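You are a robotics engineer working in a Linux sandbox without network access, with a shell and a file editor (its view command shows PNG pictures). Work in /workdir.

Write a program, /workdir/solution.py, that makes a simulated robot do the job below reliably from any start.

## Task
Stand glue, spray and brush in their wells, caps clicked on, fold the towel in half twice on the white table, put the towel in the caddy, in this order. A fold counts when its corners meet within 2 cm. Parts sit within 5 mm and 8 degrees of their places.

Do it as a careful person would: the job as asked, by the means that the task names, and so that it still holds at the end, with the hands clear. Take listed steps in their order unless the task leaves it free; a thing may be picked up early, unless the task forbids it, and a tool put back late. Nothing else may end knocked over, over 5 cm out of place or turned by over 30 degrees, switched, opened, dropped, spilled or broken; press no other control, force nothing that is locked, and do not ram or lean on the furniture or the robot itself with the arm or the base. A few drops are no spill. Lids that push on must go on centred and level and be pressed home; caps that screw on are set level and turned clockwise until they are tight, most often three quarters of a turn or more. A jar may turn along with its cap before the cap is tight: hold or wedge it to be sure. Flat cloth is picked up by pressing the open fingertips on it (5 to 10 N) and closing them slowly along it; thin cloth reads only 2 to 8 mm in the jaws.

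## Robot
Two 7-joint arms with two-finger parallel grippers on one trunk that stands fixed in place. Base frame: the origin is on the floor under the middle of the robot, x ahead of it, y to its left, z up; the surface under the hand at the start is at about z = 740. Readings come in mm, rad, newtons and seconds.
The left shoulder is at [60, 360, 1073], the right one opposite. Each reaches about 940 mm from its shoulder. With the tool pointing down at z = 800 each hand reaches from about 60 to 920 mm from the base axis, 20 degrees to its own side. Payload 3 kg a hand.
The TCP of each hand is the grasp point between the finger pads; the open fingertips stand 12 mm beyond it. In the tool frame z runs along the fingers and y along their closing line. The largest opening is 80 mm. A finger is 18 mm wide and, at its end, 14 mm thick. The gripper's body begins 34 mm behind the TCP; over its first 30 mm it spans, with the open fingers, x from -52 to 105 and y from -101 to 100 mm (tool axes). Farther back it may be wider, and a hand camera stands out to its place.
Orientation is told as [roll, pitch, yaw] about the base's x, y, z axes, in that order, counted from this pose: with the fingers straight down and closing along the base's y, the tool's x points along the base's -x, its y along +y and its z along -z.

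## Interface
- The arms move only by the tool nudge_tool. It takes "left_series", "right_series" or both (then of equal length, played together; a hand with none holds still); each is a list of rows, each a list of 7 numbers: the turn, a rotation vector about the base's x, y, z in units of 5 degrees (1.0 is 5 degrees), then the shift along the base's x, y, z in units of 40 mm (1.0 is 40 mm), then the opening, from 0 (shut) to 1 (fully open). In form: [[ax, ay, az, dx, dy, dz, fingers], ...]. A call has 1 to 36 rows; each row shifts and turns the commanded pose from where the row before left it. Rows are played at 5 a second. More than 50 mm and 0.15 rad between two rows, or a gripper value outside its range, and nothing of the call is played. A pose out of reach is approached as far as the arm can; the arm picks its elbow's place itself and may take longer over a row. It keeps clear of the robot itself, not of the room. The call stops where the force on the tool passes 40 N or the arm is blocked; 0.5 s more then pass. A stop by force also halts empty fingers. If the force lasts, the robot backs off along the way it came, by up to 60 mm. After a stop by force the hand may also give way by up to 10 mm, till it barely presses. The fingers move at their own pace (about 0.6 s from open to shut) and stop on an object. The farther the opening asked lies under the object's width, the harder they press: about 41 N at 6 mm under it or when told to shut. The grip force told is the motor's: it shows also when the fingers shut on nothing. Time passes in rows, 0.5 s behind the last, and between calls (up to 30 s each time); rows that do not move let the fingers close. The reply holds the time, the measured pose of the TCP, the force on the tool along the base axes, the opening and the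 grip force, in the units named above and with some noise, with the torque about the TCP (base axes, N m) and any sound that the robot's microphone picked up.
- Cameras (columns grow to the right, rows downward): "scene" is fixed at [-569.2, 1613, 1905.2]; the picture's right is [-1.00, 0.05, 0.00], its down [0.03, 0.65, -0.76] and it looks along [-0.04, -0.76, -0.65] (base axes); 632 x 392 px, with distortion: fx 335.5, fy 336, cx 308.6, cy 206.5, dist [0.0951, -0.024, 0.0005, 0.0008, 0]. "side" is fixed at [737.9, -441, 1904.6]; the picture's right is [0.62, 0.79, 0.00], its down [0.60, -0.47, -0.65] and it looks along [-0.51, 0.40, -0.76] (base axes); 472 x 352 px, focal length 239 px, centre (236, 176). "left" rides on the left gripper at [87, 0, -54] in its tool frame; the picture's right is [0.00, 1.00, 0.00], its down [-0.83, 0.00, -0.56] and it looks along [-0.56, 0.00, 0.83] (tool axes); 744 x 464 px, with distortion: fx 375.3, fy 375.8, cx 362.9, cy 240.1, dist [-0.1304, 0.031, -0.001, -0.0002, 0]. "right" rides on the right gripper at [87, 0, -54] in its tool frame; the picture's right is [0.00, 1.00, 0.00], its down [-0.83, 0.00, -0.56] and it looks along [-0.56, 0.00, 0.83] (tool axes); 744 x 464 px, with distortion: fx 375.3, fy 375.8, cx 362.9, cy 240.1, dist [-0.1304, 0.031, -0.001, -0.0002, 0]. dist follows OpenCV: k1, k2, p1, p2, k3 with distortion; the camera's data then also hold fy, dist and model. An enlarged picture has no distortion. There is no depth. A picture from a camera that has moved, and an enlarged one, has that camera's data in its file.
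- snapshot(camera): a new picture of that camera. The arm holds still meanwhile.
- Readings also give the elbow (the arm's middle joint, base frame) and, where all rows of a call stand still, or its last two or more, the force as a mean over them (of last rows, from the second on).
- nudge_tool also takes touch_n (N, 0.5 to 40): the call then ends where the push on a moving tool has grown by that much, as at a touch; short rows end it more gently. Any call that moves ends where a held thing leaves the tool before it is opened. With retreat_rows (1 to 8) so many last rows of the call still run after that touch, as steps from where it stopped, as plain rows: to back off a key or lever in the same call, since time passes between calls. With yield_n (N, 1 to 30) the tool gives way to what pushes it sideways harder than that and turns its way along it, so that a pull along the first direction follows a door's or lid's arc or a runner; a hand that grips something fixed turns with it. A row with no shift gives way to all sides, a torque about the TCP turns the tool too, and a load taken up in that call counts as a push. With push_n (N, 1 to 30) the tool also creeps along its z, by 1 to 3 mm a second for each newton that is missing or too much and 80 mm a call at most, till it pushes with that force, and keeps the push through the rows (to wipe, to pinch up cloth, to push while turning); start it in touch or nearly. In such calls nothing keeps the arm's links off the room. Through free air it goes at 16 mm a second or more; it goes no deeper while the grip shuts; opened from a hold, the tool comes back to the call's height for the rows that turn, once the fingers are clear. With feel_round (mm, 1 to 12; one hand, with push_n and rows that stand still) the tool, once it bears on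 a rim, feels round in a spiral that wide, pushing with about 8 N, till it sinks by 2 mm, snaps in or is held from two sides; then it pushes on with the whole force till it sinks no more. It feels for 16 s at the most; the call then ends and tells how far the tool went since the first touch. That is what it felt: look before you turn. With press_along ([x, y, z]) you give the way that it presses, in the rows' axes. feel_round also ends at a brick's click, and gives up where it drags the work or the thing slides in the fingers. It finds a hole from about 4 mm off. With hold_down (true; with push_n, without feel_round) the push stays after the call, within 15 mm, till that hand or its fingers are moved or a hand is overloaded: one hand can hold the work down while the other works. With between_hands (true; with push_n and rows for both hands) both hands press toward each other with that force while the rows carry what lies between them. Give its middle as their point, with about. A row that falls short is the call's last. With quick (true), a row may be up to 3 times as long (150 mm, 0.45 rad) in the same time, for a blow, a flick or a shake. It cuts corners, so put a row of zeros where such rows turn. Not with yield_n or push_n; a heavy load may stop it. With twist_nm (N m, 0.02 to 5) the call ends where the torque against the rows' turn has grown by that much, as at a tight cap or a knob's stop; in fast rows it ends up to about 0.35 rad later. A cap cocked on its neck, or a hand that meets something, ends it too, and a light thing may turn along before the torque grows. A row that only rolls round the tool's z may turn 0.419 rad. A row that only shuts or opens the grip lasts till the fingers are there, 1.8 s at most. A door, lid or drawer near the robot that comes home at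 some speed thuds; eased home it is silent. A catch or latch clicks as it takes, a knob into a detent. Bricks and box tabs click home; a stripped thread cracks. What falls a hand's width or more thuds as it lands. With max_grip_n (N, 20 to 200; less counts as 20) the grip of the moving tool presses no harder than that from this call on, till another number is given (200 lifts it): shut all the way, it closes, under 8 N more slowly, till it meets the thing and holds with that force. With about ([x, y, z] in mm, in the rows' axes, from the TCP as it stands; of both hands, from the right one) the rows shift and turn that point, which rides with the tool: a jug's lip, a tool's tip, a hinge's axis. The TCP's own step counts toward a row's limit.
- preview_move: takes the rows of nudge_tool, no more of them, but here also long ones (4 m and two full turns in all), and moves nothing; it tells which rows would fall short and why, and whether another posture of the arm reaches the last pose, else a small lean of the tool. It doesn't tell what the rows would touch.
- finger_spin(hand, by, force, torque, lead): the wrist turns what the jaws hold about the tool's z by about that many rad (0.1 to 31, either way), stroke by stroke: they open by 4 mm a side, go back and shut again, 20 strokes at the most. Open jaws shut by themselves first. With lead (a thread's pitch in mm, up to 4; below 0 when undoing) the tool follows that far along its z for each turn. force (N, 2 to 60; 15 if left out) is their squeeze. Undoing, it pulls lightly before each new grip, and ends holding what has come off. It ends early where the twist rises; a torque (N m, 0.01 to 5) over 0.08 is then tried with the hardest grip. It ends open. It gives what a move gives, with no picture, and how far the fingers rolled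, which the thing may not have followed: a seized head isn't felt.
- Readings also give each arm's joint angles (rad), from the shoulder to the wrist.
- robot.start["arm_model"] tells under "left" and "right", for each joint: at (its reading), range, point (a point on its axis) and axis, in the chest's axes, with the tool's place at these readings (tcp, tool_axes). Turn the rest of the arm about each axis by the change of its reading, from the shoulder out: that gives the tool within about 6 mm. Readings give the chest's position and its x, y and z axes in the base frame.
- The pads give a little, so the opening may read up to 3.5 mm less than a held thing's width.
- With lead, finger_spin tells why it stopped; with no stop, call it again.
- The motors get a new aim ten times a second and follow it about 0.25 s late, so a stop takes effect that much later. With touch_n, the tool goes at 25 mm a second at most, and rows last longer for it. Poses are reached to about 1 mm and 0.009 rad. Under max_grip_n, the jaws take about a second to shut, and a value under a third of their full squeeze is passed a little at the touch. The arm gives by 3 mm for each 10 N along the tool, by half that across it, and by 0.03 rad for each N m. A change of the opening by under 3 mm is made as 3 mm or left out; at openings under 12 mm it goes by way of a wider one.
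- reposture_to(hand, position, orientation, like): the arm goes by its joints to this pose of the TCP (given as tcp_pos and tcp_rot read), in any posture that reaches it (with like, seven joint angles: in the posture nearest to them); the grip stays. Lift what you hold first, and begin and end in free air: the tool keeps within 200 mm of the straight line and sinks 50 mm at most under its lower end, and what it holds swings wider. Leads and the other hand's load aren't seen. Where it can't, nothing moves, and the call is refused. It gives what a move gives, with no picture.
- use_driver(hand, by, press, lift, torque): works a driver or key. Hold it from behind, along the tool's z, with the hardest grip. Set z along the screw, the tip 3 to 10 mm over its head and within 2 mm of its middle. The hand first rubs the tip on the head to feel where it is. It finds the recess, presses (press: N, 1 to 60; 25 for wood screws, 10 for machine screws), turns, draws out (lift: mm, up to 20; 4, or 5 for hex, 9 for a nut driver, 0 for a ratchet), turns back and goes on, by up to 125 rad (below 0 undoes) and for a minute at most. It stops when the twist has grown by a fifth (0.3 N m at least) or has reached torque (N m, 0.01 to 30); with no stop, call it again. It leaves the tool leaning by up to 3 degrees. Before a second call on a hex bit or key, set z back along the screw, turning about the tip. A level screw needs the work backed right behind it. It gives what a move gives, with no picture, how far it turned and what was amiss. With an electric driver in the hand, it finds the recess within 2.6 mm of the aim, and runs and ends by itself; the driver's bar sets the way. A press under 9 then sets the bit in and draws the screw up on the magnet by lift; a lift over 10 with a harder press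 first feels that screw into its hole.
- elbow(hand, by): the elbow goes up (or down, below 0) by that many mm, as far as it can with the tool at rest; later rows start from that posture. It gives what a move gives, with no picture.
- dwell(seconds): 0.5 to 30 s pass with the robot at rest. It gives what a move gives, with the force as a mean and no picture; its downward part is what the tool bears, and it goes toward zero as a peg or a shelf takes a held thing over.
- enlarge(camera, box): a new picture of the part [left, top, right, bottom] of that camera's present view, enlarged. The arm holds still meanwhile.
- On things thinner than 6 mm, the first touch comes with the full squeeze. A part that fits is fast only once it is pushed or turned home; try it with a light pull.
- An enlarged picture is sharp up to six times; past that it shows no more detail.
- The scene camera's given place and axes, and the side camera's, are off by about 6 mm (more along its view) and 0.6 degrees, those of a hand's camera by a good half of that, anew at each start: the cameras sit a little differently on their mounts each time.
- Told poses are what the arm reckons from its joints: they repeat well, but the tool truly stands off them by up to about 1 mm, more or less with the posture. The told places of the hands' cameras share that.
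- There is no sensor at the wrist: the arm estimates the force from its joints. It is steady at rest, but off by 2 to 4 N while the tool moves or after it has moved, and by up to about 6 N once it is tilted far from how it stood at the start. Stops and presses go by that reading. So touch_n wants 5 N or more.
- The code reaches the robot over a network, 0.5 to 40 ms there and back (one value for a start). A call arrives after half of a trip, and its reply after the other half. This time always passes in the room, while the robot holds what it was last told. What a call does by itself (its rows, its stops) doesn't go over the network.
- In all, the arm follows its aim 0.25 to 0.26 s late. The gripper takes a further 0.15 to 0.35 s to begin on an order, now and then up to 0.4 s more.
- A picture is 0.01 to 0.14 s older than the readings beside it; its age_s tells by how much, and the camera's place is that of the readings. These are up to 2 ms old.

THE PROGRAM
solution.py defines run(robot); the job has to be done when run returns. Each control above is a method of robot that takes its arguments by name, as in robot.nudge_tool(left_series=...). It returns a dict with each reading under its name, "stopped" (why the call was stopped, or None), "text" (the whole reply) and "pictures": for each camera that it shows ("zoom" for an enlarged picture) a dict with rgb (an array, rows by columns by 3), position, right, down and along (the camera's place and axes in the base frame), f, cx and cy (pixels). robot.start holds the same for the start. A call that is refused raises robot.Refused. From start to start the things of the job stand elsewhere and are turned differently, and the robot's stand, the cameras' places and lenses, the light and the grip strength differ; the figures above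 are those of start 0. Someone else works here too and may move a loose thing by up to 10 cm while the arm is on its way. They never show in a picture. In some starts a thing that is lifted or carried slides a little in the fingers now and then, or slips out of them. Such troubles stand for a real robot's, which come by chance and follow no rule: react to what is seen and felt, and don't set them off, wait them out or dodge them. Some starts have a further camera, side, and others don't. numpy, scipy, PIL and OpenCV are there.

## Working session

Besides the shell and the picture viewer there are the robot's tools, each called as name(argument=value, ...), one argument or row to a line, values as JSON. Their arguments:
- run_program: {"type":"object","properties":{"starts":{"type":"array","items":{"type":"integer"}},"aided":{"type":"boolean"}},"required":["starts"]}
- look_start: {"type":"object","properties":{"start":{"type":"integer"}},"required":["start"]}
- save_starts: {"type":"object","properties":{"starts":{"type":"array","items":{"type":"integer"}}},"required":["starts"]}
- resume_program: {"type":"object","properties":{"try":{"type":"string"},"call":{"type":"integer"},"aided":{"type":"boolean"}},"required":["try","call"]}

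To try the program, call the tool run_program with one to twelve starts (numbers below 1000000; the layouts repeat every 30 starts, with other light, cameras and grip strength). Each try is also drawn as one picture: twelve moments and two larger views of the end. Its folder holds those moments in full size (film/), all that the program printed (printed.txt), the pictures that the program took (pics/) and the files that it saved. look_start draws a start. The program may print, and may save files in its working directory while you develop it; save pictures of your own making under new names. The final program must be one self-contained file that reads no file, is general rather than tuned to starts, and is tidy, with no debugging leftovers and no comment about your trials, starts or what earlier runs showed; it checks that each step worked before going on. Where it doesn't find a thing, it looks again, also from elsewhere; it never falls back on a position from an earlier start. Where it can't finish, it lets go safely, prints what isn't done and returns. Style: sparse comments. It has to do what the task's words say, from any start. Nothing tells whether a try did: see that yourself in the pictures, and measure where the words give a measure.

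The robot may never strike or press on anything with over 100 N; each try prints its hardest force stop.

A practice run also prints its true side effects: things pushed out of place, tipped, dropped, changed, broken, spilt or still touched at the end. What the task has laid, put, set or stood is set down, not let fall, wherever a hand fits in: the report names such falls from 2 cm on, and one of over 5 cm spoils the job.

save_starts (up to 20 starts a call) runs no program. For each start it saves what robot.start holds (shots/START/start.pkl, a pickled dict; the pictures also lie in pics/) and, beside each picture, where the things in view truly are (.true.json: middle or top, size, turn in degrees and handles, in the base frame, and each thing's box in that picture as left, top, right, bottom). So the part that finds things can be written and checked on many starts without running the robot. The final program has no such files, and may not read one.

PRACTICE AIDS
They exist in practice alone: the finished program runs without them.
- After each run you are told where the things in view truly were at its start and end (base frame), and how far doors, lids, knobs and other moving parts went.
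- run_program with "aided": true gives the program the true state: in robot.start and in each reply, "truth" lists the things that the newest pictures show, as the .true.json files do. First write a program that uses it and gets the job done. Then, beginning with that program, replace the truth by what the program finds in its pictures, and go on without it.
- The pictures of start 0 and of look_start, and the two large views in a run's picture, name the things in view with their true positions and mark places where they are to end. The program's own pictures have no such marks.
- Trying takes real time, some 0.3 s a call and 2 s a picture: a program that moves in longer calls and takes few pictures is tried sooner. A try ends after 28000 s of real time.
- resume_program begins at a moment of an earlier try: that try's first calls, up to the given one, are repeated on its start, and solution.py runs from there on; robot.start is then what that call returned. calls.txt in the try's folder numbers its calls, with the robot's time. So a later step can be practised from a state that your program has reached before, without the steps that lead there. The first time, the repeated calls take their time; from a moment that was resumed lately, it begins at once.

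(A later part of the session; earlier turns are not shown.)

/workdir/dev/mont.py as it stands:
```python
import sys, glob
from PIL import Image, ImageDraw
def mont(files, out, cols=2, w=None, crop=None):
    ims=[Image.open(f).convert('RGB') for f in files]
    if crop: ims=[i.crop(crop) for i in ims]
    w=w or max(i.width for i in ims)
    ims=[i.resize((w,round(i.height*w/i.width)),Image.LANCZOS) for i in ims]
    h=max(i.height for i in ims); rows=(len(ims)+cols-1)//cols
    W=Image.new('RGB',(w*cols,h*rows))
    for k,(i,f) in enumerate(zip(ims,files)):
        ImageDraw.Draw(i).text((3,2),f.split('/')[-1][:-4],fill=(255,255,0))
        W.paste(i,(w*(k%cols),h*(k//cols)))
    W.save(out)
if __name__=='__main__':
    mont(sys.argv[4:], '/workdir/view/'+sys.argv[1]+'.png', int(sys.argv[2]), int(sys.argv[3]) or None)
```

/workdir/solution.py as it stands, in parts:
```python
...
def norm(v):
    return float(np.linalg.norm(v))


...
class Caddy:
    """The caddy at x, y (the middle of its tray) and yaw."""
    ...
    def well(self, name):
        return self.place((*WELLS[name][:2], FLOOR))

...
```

run_program(
  starts=[114,115,116,137],
  aided=false,
)

```text
start 114: the program ran to its end; ended at 728 s after 421 calls; force stops 0; side effects: none; picture: runs/128_start114/film.png
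truly, at the start (base frame, mm): glue stick middle [538.0, 121.0, 786.0], turned -20.0 degrees; bed spray middle [423.0, 162.0, 792.0], turned -20.0 degrees; nozzle brush middle [439.0, 31.0, 752.0], turned 70.0 degrees; spray cap middle [517.0, 64.0, 760.0], turned -20.0 degrees; towel middle [457.0, -262.0, 765.0], its own corners [[417.0, -278.0, 742.0], [486.0, -343.0, 744.0], [401.0, -327.0, 741.0], [453.0, -149.0, 741.0]], 17% lying open; white table top [646.0, -283.0, 740.0], turned -90.0 degrees; caddy top [461.0, 90.0, 744.0], turned -20.0 degrees; caddy middle [471.0, 118.0, 756.0], turned -20.0 degrees; fan carrier middle [636.0, 539.0, 764.0], turned 0.0 degrees; box leaflet middle [935.0, 57.0, 873.0], turned -90.0 degrees
truly, at the end (base frame, mm): glue stick middle [444.0, 249.0, 786.0], turned -35.0 degrees; bed spray middle [509.0, 225.0, 792.0], turned -20.0 degrees; nozzle brush middle [576.0, 202.0, 795.0], turned 160.0 degrees; glue cap middle [444.0, 249.0, 822.0], turned -21.0 degrees; spray cap middle [509.0, 225.0, 830.0], turned -20.0 degrees; towel middle [449.0, 88.0, 748.0], its own corners [[481.0, -13.0, 746.0], [490.0, -11.0, 753.0], [493.0, -5.0, 752.0], [492.0, -4.0, 753.0]], 26% lying open; white table top [646.0, -283.0, 740.0], turned -90.0 degrees; caddy top [461.0, 90.0, 744.0], turned -20.0 degrees; folded teal t-shirt middle [461.0, -741.0, 771.0], turned -89.0 degrees; folded teal t-shirt middle [470.0, -737.0, 750.0], turned -91.0 degrees; fan carrier middle [636.0, 539.0, 764.0], turned 0.0 degrees

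start 115: the program ran to its end; ended at 581 s after 367 calls; force stops 0; side effects: none; picture: runs/128_start115/film.png
truly, at the start (base frame, mm): glue stick middle [488.0, 141.0, 786.0], turned -99.0 degrees; bed spray middle [507.0, 261.0, 792.0], turned -99.0 degrees; nozzle brush middle [381.0, 221.0, 752.0], turned -9.0 degrees; glue cap middle [448.0, 271.0, 757.0], turned -99.0 degrees; spray cap middle [429.0, 150.0, 760.0], turned -99.0 degrees; towel middle [466.0, -269.0, 766.0], its own corners [[411.0, -282.0, 751.0], [486.0, -359.0, 741.0], [409.0, -321.0, 782.0], [427.0, -164.0, 741.0]], 20% lying open; white table top [646.0, -233.0, 740.0], turned -90.0 degrees; caddy top [443.0, 211.0, 744.0], turned -99.0 degrees; caddy middle [473.0, 206.0, 756.0], turned -99.0 degrees; fan carrier middle [636.0, 589.0, 764.0], turned 0.0 degrees
truly, at the end (base frame, mm): glue stick middle [595.0, 258.0, 786.0], turned -98.0 degrees; bed spray middle [584.0, 189.0, 792.0], turned -99.0 degrees; nozzle brush middle [572.0, 118.0, 795.0], turned 170.0 degrees; glue cap middle [595.0, 258.0, 822.0], turned -100.0 degrees; spray cap middle [584.0, 189.0, 830.0], turned -84.0 degrees; towel middle [444.0, 208.0, 750.0], its own corners [[373.0, 136.0, 749.0], [370.0, 142.0, 751.0], [367.0, 145.0, 745.0], [361.0, 137.0, 750.0]], 26% lying open; white table top [646.0, -233.0, 740.0], turned -90.0 degrees; caddy top [443.0, 211.0, 744.0], turned -99.0 degrees; folded teal t-shirt middle [461.0, -691.0, 771.0], turned -89.0 degrees; folded teal t-shirt middle [470.0, -687.0, 750.0], turned -91.0 degrees; fan carrier middle [636.0, 589.0, 764.0], turned 0.0 degrees

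start 116: the program ran to its end; ended at 798 s after 468 calls; force stops 0; side effects: none; picture: runs/128_start116/film.png
truly, at the start (base frame, mm): glue stick middle [614.0, 72.0, 786.0], turned -96.0 degrees; bed spray middle [627.0, 193.0, 792.0], turned -96.0 degrees; nozzle brush middle [503.0, 146.0, 752.0], turned -6.0 degrees; glue cap middle [567.0, 200.0, 757.0], turned -96.0 degrees; spray cap middle [555.0, 78.0, 760.0], turned -96.0 degrees; towel middle [566.0, -277.0, 763.0], its own corners [[524.0, -285.0, 741.0], [559.0, -379.0, 760.0], [562.0, -264.0, 796.0], [620.0, -171.0, 741.0]], 24% lying open; white table top [746.0, -283.0, 740.0], turned -90.0 degrees; caddy top [566.0, 139.0, 744.0], turned -96.0 degrees; caddy middle [596.0, 136.0, 756.0], turned -96.0 degrees; fan carrier middle [736.0, 539.0, 764.0], turned 0.0 degrees
truly, at the end (base frame, mm): glue stick middle [716.0, 194.0, 786.0], turned -95.0 degrees; bed spray middle [708.0, 125.0, 792.0], turned -96.0 degrees; nozzle brush middle [701.0, 56.0, 795.0], turned -170.0 degrees; glue cap middle [715.0, 194.0, 822.0], turned -80.0 degrees; spray cap middle [708.0, 125.0, 830.0], turned -96.0 degrees; towel middle [696.0, -283.0, 751.0], its own corners [[539.0, -279.0, 748.0], [812.0, -300.0, 769.0], [853.0, -328.0, 759.0], [552.0, -325.0, 741.0]], 36% lying open; white table top [746.0, -283.0, 740.0], turned -90.0 degrees; caddy top [566.0, 139.0, 744.0], turned -96.0 degrees; folded teal t-shirt middle [561.0, -741.0, 771.0], turned -89.0 degrees; folded teal t-shirt middle [570.0, -737.0, 750.0], turned -91.0 degrees
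Not done: folding the towel twice; putting the towel in the caddy (the towel could not be folded evenly).

start 137: the program ran to its end; ended at 981 s after 686 calls; force stops 0; side effects: none; picture: runs/128_start137/film.png
truly, at the start (base frame, mm): glue stick middle [558.0, 129.0, 786.0], turned 156.0 degrees; bed spray middle [669.0, 78.0, 792.0], turned 156.0 degrees; nozzle brush middle [664.0, 210.0, 752.0], turned -114.0 degrees; glue cap middle [694.0, 133.0, 757.0], turned 156.0 degrees; spray cap middle [583.0, 183.0, 760.0], turned 156.0 degrees; towel middle [550.0, -275.0, 766.0], its own corners [[496.0, -282.0, 744.0], [554.0, -375.0, 748.0], [475.0, -305.0, 762.0], [602.0, -170.0, 741.0]], 19% lying open; white table top [746.0, -283.0, 740.0], turned -90.0 degrees; caddy top [637.0, 153.0, 744.0], turned 156.0 degrees; caddy middle [625.0, 126.0, 756.0], turned 156.0 degrees
truly, at the end (base frame, mm): glue stick middle [642.0, -6.0, 786.0], turned 156.0 degrees; bed spray middle [579.0, 23.0, 792.0], turned 147.0 degrees; nozzle brush middle [515.0, 53.0, 795.0], turned 155.0 degrees; glue cap middle [642.0, -6.0, 822.0], turned 155.0 degrees; spray cap middle [579.0, 23.0, 830.0], turned 129.0 degrees; towel middle [639.0, 131.0, 749.0], its own corners [[742.0, 142.0, 752.0], [741.0, 135.0, 756.0], [743.0, 133.0, 745.0], [742.0, 138.0, 745.0]], 25% lying open; white table top [746.0, -283.0, 740.0], turned -90.0 degrees; caddy top [637.0, 153.0, 744.0], turned 156.0 degrees; folded teal t-shirt middle [561.0, -741.0, 771.0], turned -89.0 degrees; folded teal t-shirt middle [569.0, -737.0, 750.0], turned -91.0 degrees
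```

```bash
cd /workdir && cp dev/old/final_128_long.py solution.py && grep -n "^PATIENCE" solution.py
```

```text
1407:PATIENCE = 6300.0  # seconds for spreading and folding
```

```bash
cd /workdir && diff solution.py runs/128_start137/solution.py; python3 -c "
import numpy as np, itertools, solution as S
R={108:([[641,-42,750],[646,-37,756],[655,-40,754],[656,-37,752]],(609,52,75),[(453,21),(471,88),(488,156)]),
109:([[614,337,747],[609,335,751],[617,328,746],[616,338,745]],(520,318,163),[(546,161),(479,181),(413,201)]),
110:([[497,353,747],[495,344,750],[504,345,745],[504,350,746]],(423,280,-176),[(502,142),(431,137),(364,132)]),
111:([[354,174,747],[362,164,752],[361,159,751],[356,167,756]],(451,188,-127),[(608,160),(566,103),(524,47)]),
112:([[652,156,745],[659,159,745],[659,162,755],[656,167,756]],(607,249,84),[(457,195),(465,264),(471,334)]),
113:([[558,343,745],[560,350,745],[556,352,748],[553,352,751]],(460,327,163),[(485,169),(417,191),(351,212)]),
114:([[481,-13,746],[490,-11,753],[493,-5,752],[492,-4,753]],(461,90,-20),[(444,249),(509,225),(576,202)]),
115:([[373,136,749],[370,142,751],[367,145,745],[361,137,750]],(443,211,-99),[(595,258),(584,189),(572,118)]),
137:([[742,142,752],[741,135,756],[743,133,745],[742,138,745]],(637,153,156),[(642,-6),(579,23),(515,53)])}
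for k,(c,p,t) in R.items():
    cd=S.Caddy(p); print(k, round(max(np.linalg.norm(np.subtract(a,b)) for a,b in itertools.combinations(c,2)),1), [round(S.norm(cd.well(n)[:2]-q),1) for n,q in zip(S.WELLS,t)])
"; grep -nE "open\(|print\(|truth|import " solution.py; grep -nE "^\s*#" solution.py | grep -v -- "-----"; python3 dev/mont.py end 3 620 $(for s in 114 115 137; do ls runs/128_start$s/pics/*.png | grep -v 000_ | awk -F/ '{n=$NF; sub(/_.*/,"",n); print n, $0}' | sort -n | tail -1 | cut -d' ' -f2; done); for s in 108 137; do echo $s $(grep -c . runs/12[78]_start$s/calls.txt); done
```

```text
1407c1407
< PATIENCE = 6300.0  # seconds for spreading and folding
---
> PATIENCE = 600.0  # seconds for spreading and folding
108 15.9 [0.5, 1.0, 1.2]
109 11.7 [0.9, 0.8, 1.9]
110 11.5 [0.8, 2.0, 1.0]
111 17.0 [2.3, 1.3, 1.3]
112 16.1 [0.8, 0.2, 1.2]
113 11.9 [0.8, 1.4, 1.3]
114 15.8 [0.7, 1.1, 1.6]
115 12.1 [0.3, 0.4, 2.0]
137 11.4 [0.8, 0.7, 2.2]
2:import contextlib
3:import functools
4:import itertools
5:import math
6:import re
8:import cv2
9:import numpy as np
10:from scipy import ndimage
11:from scipy.optimize import least_squares
12:from scipy.spatial import cKDTree
13:from scipy.spatial.transform import Rotation
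2187:        print(f"Not done: {'; '.join(due)} ({trouble}).")
2193:        print(f"The hands are not clear: {trouble}.")
605:# Convex parts stacked along z from the foot; the longest one gives a thing its colour.
682:        # A glossy label loses its colour when it is seen along its length.
1101:                # The brush's square handle jams in its well unless it is square to the caddy.
1853:            # Skewed the wrong way, the cloth folds with its layers offset so that the second pinch misses the lower one.
1993:# Ways in from the caddy's -x side, each with a cost: x, y of the packet's middle and the heading of its closed corner.
108 953
137 686
```

View /workdir/view/end.png

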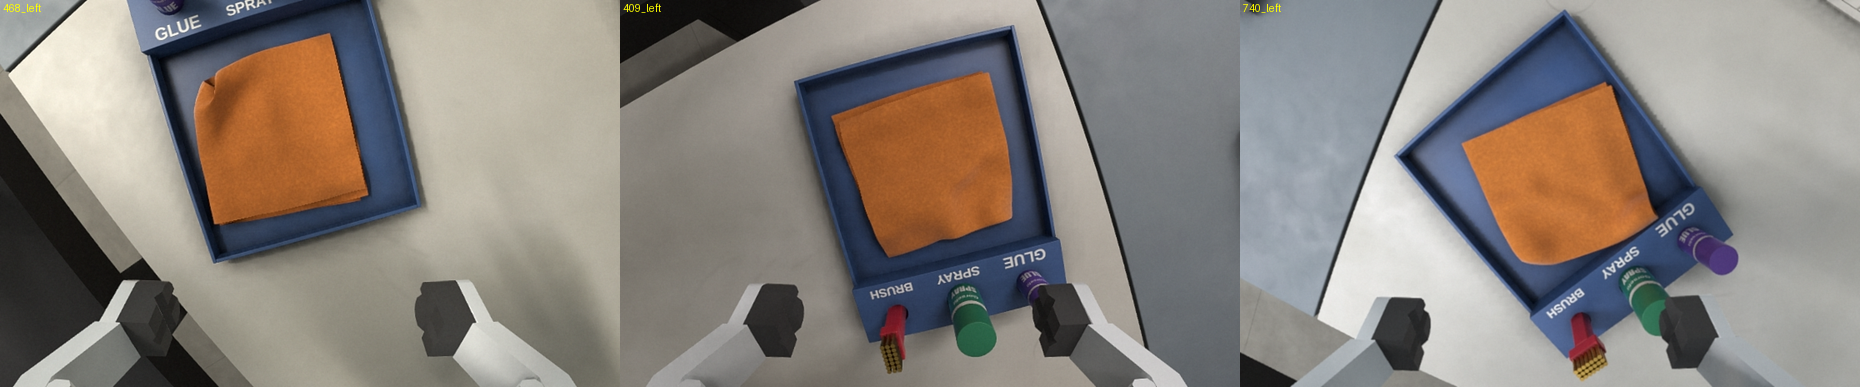

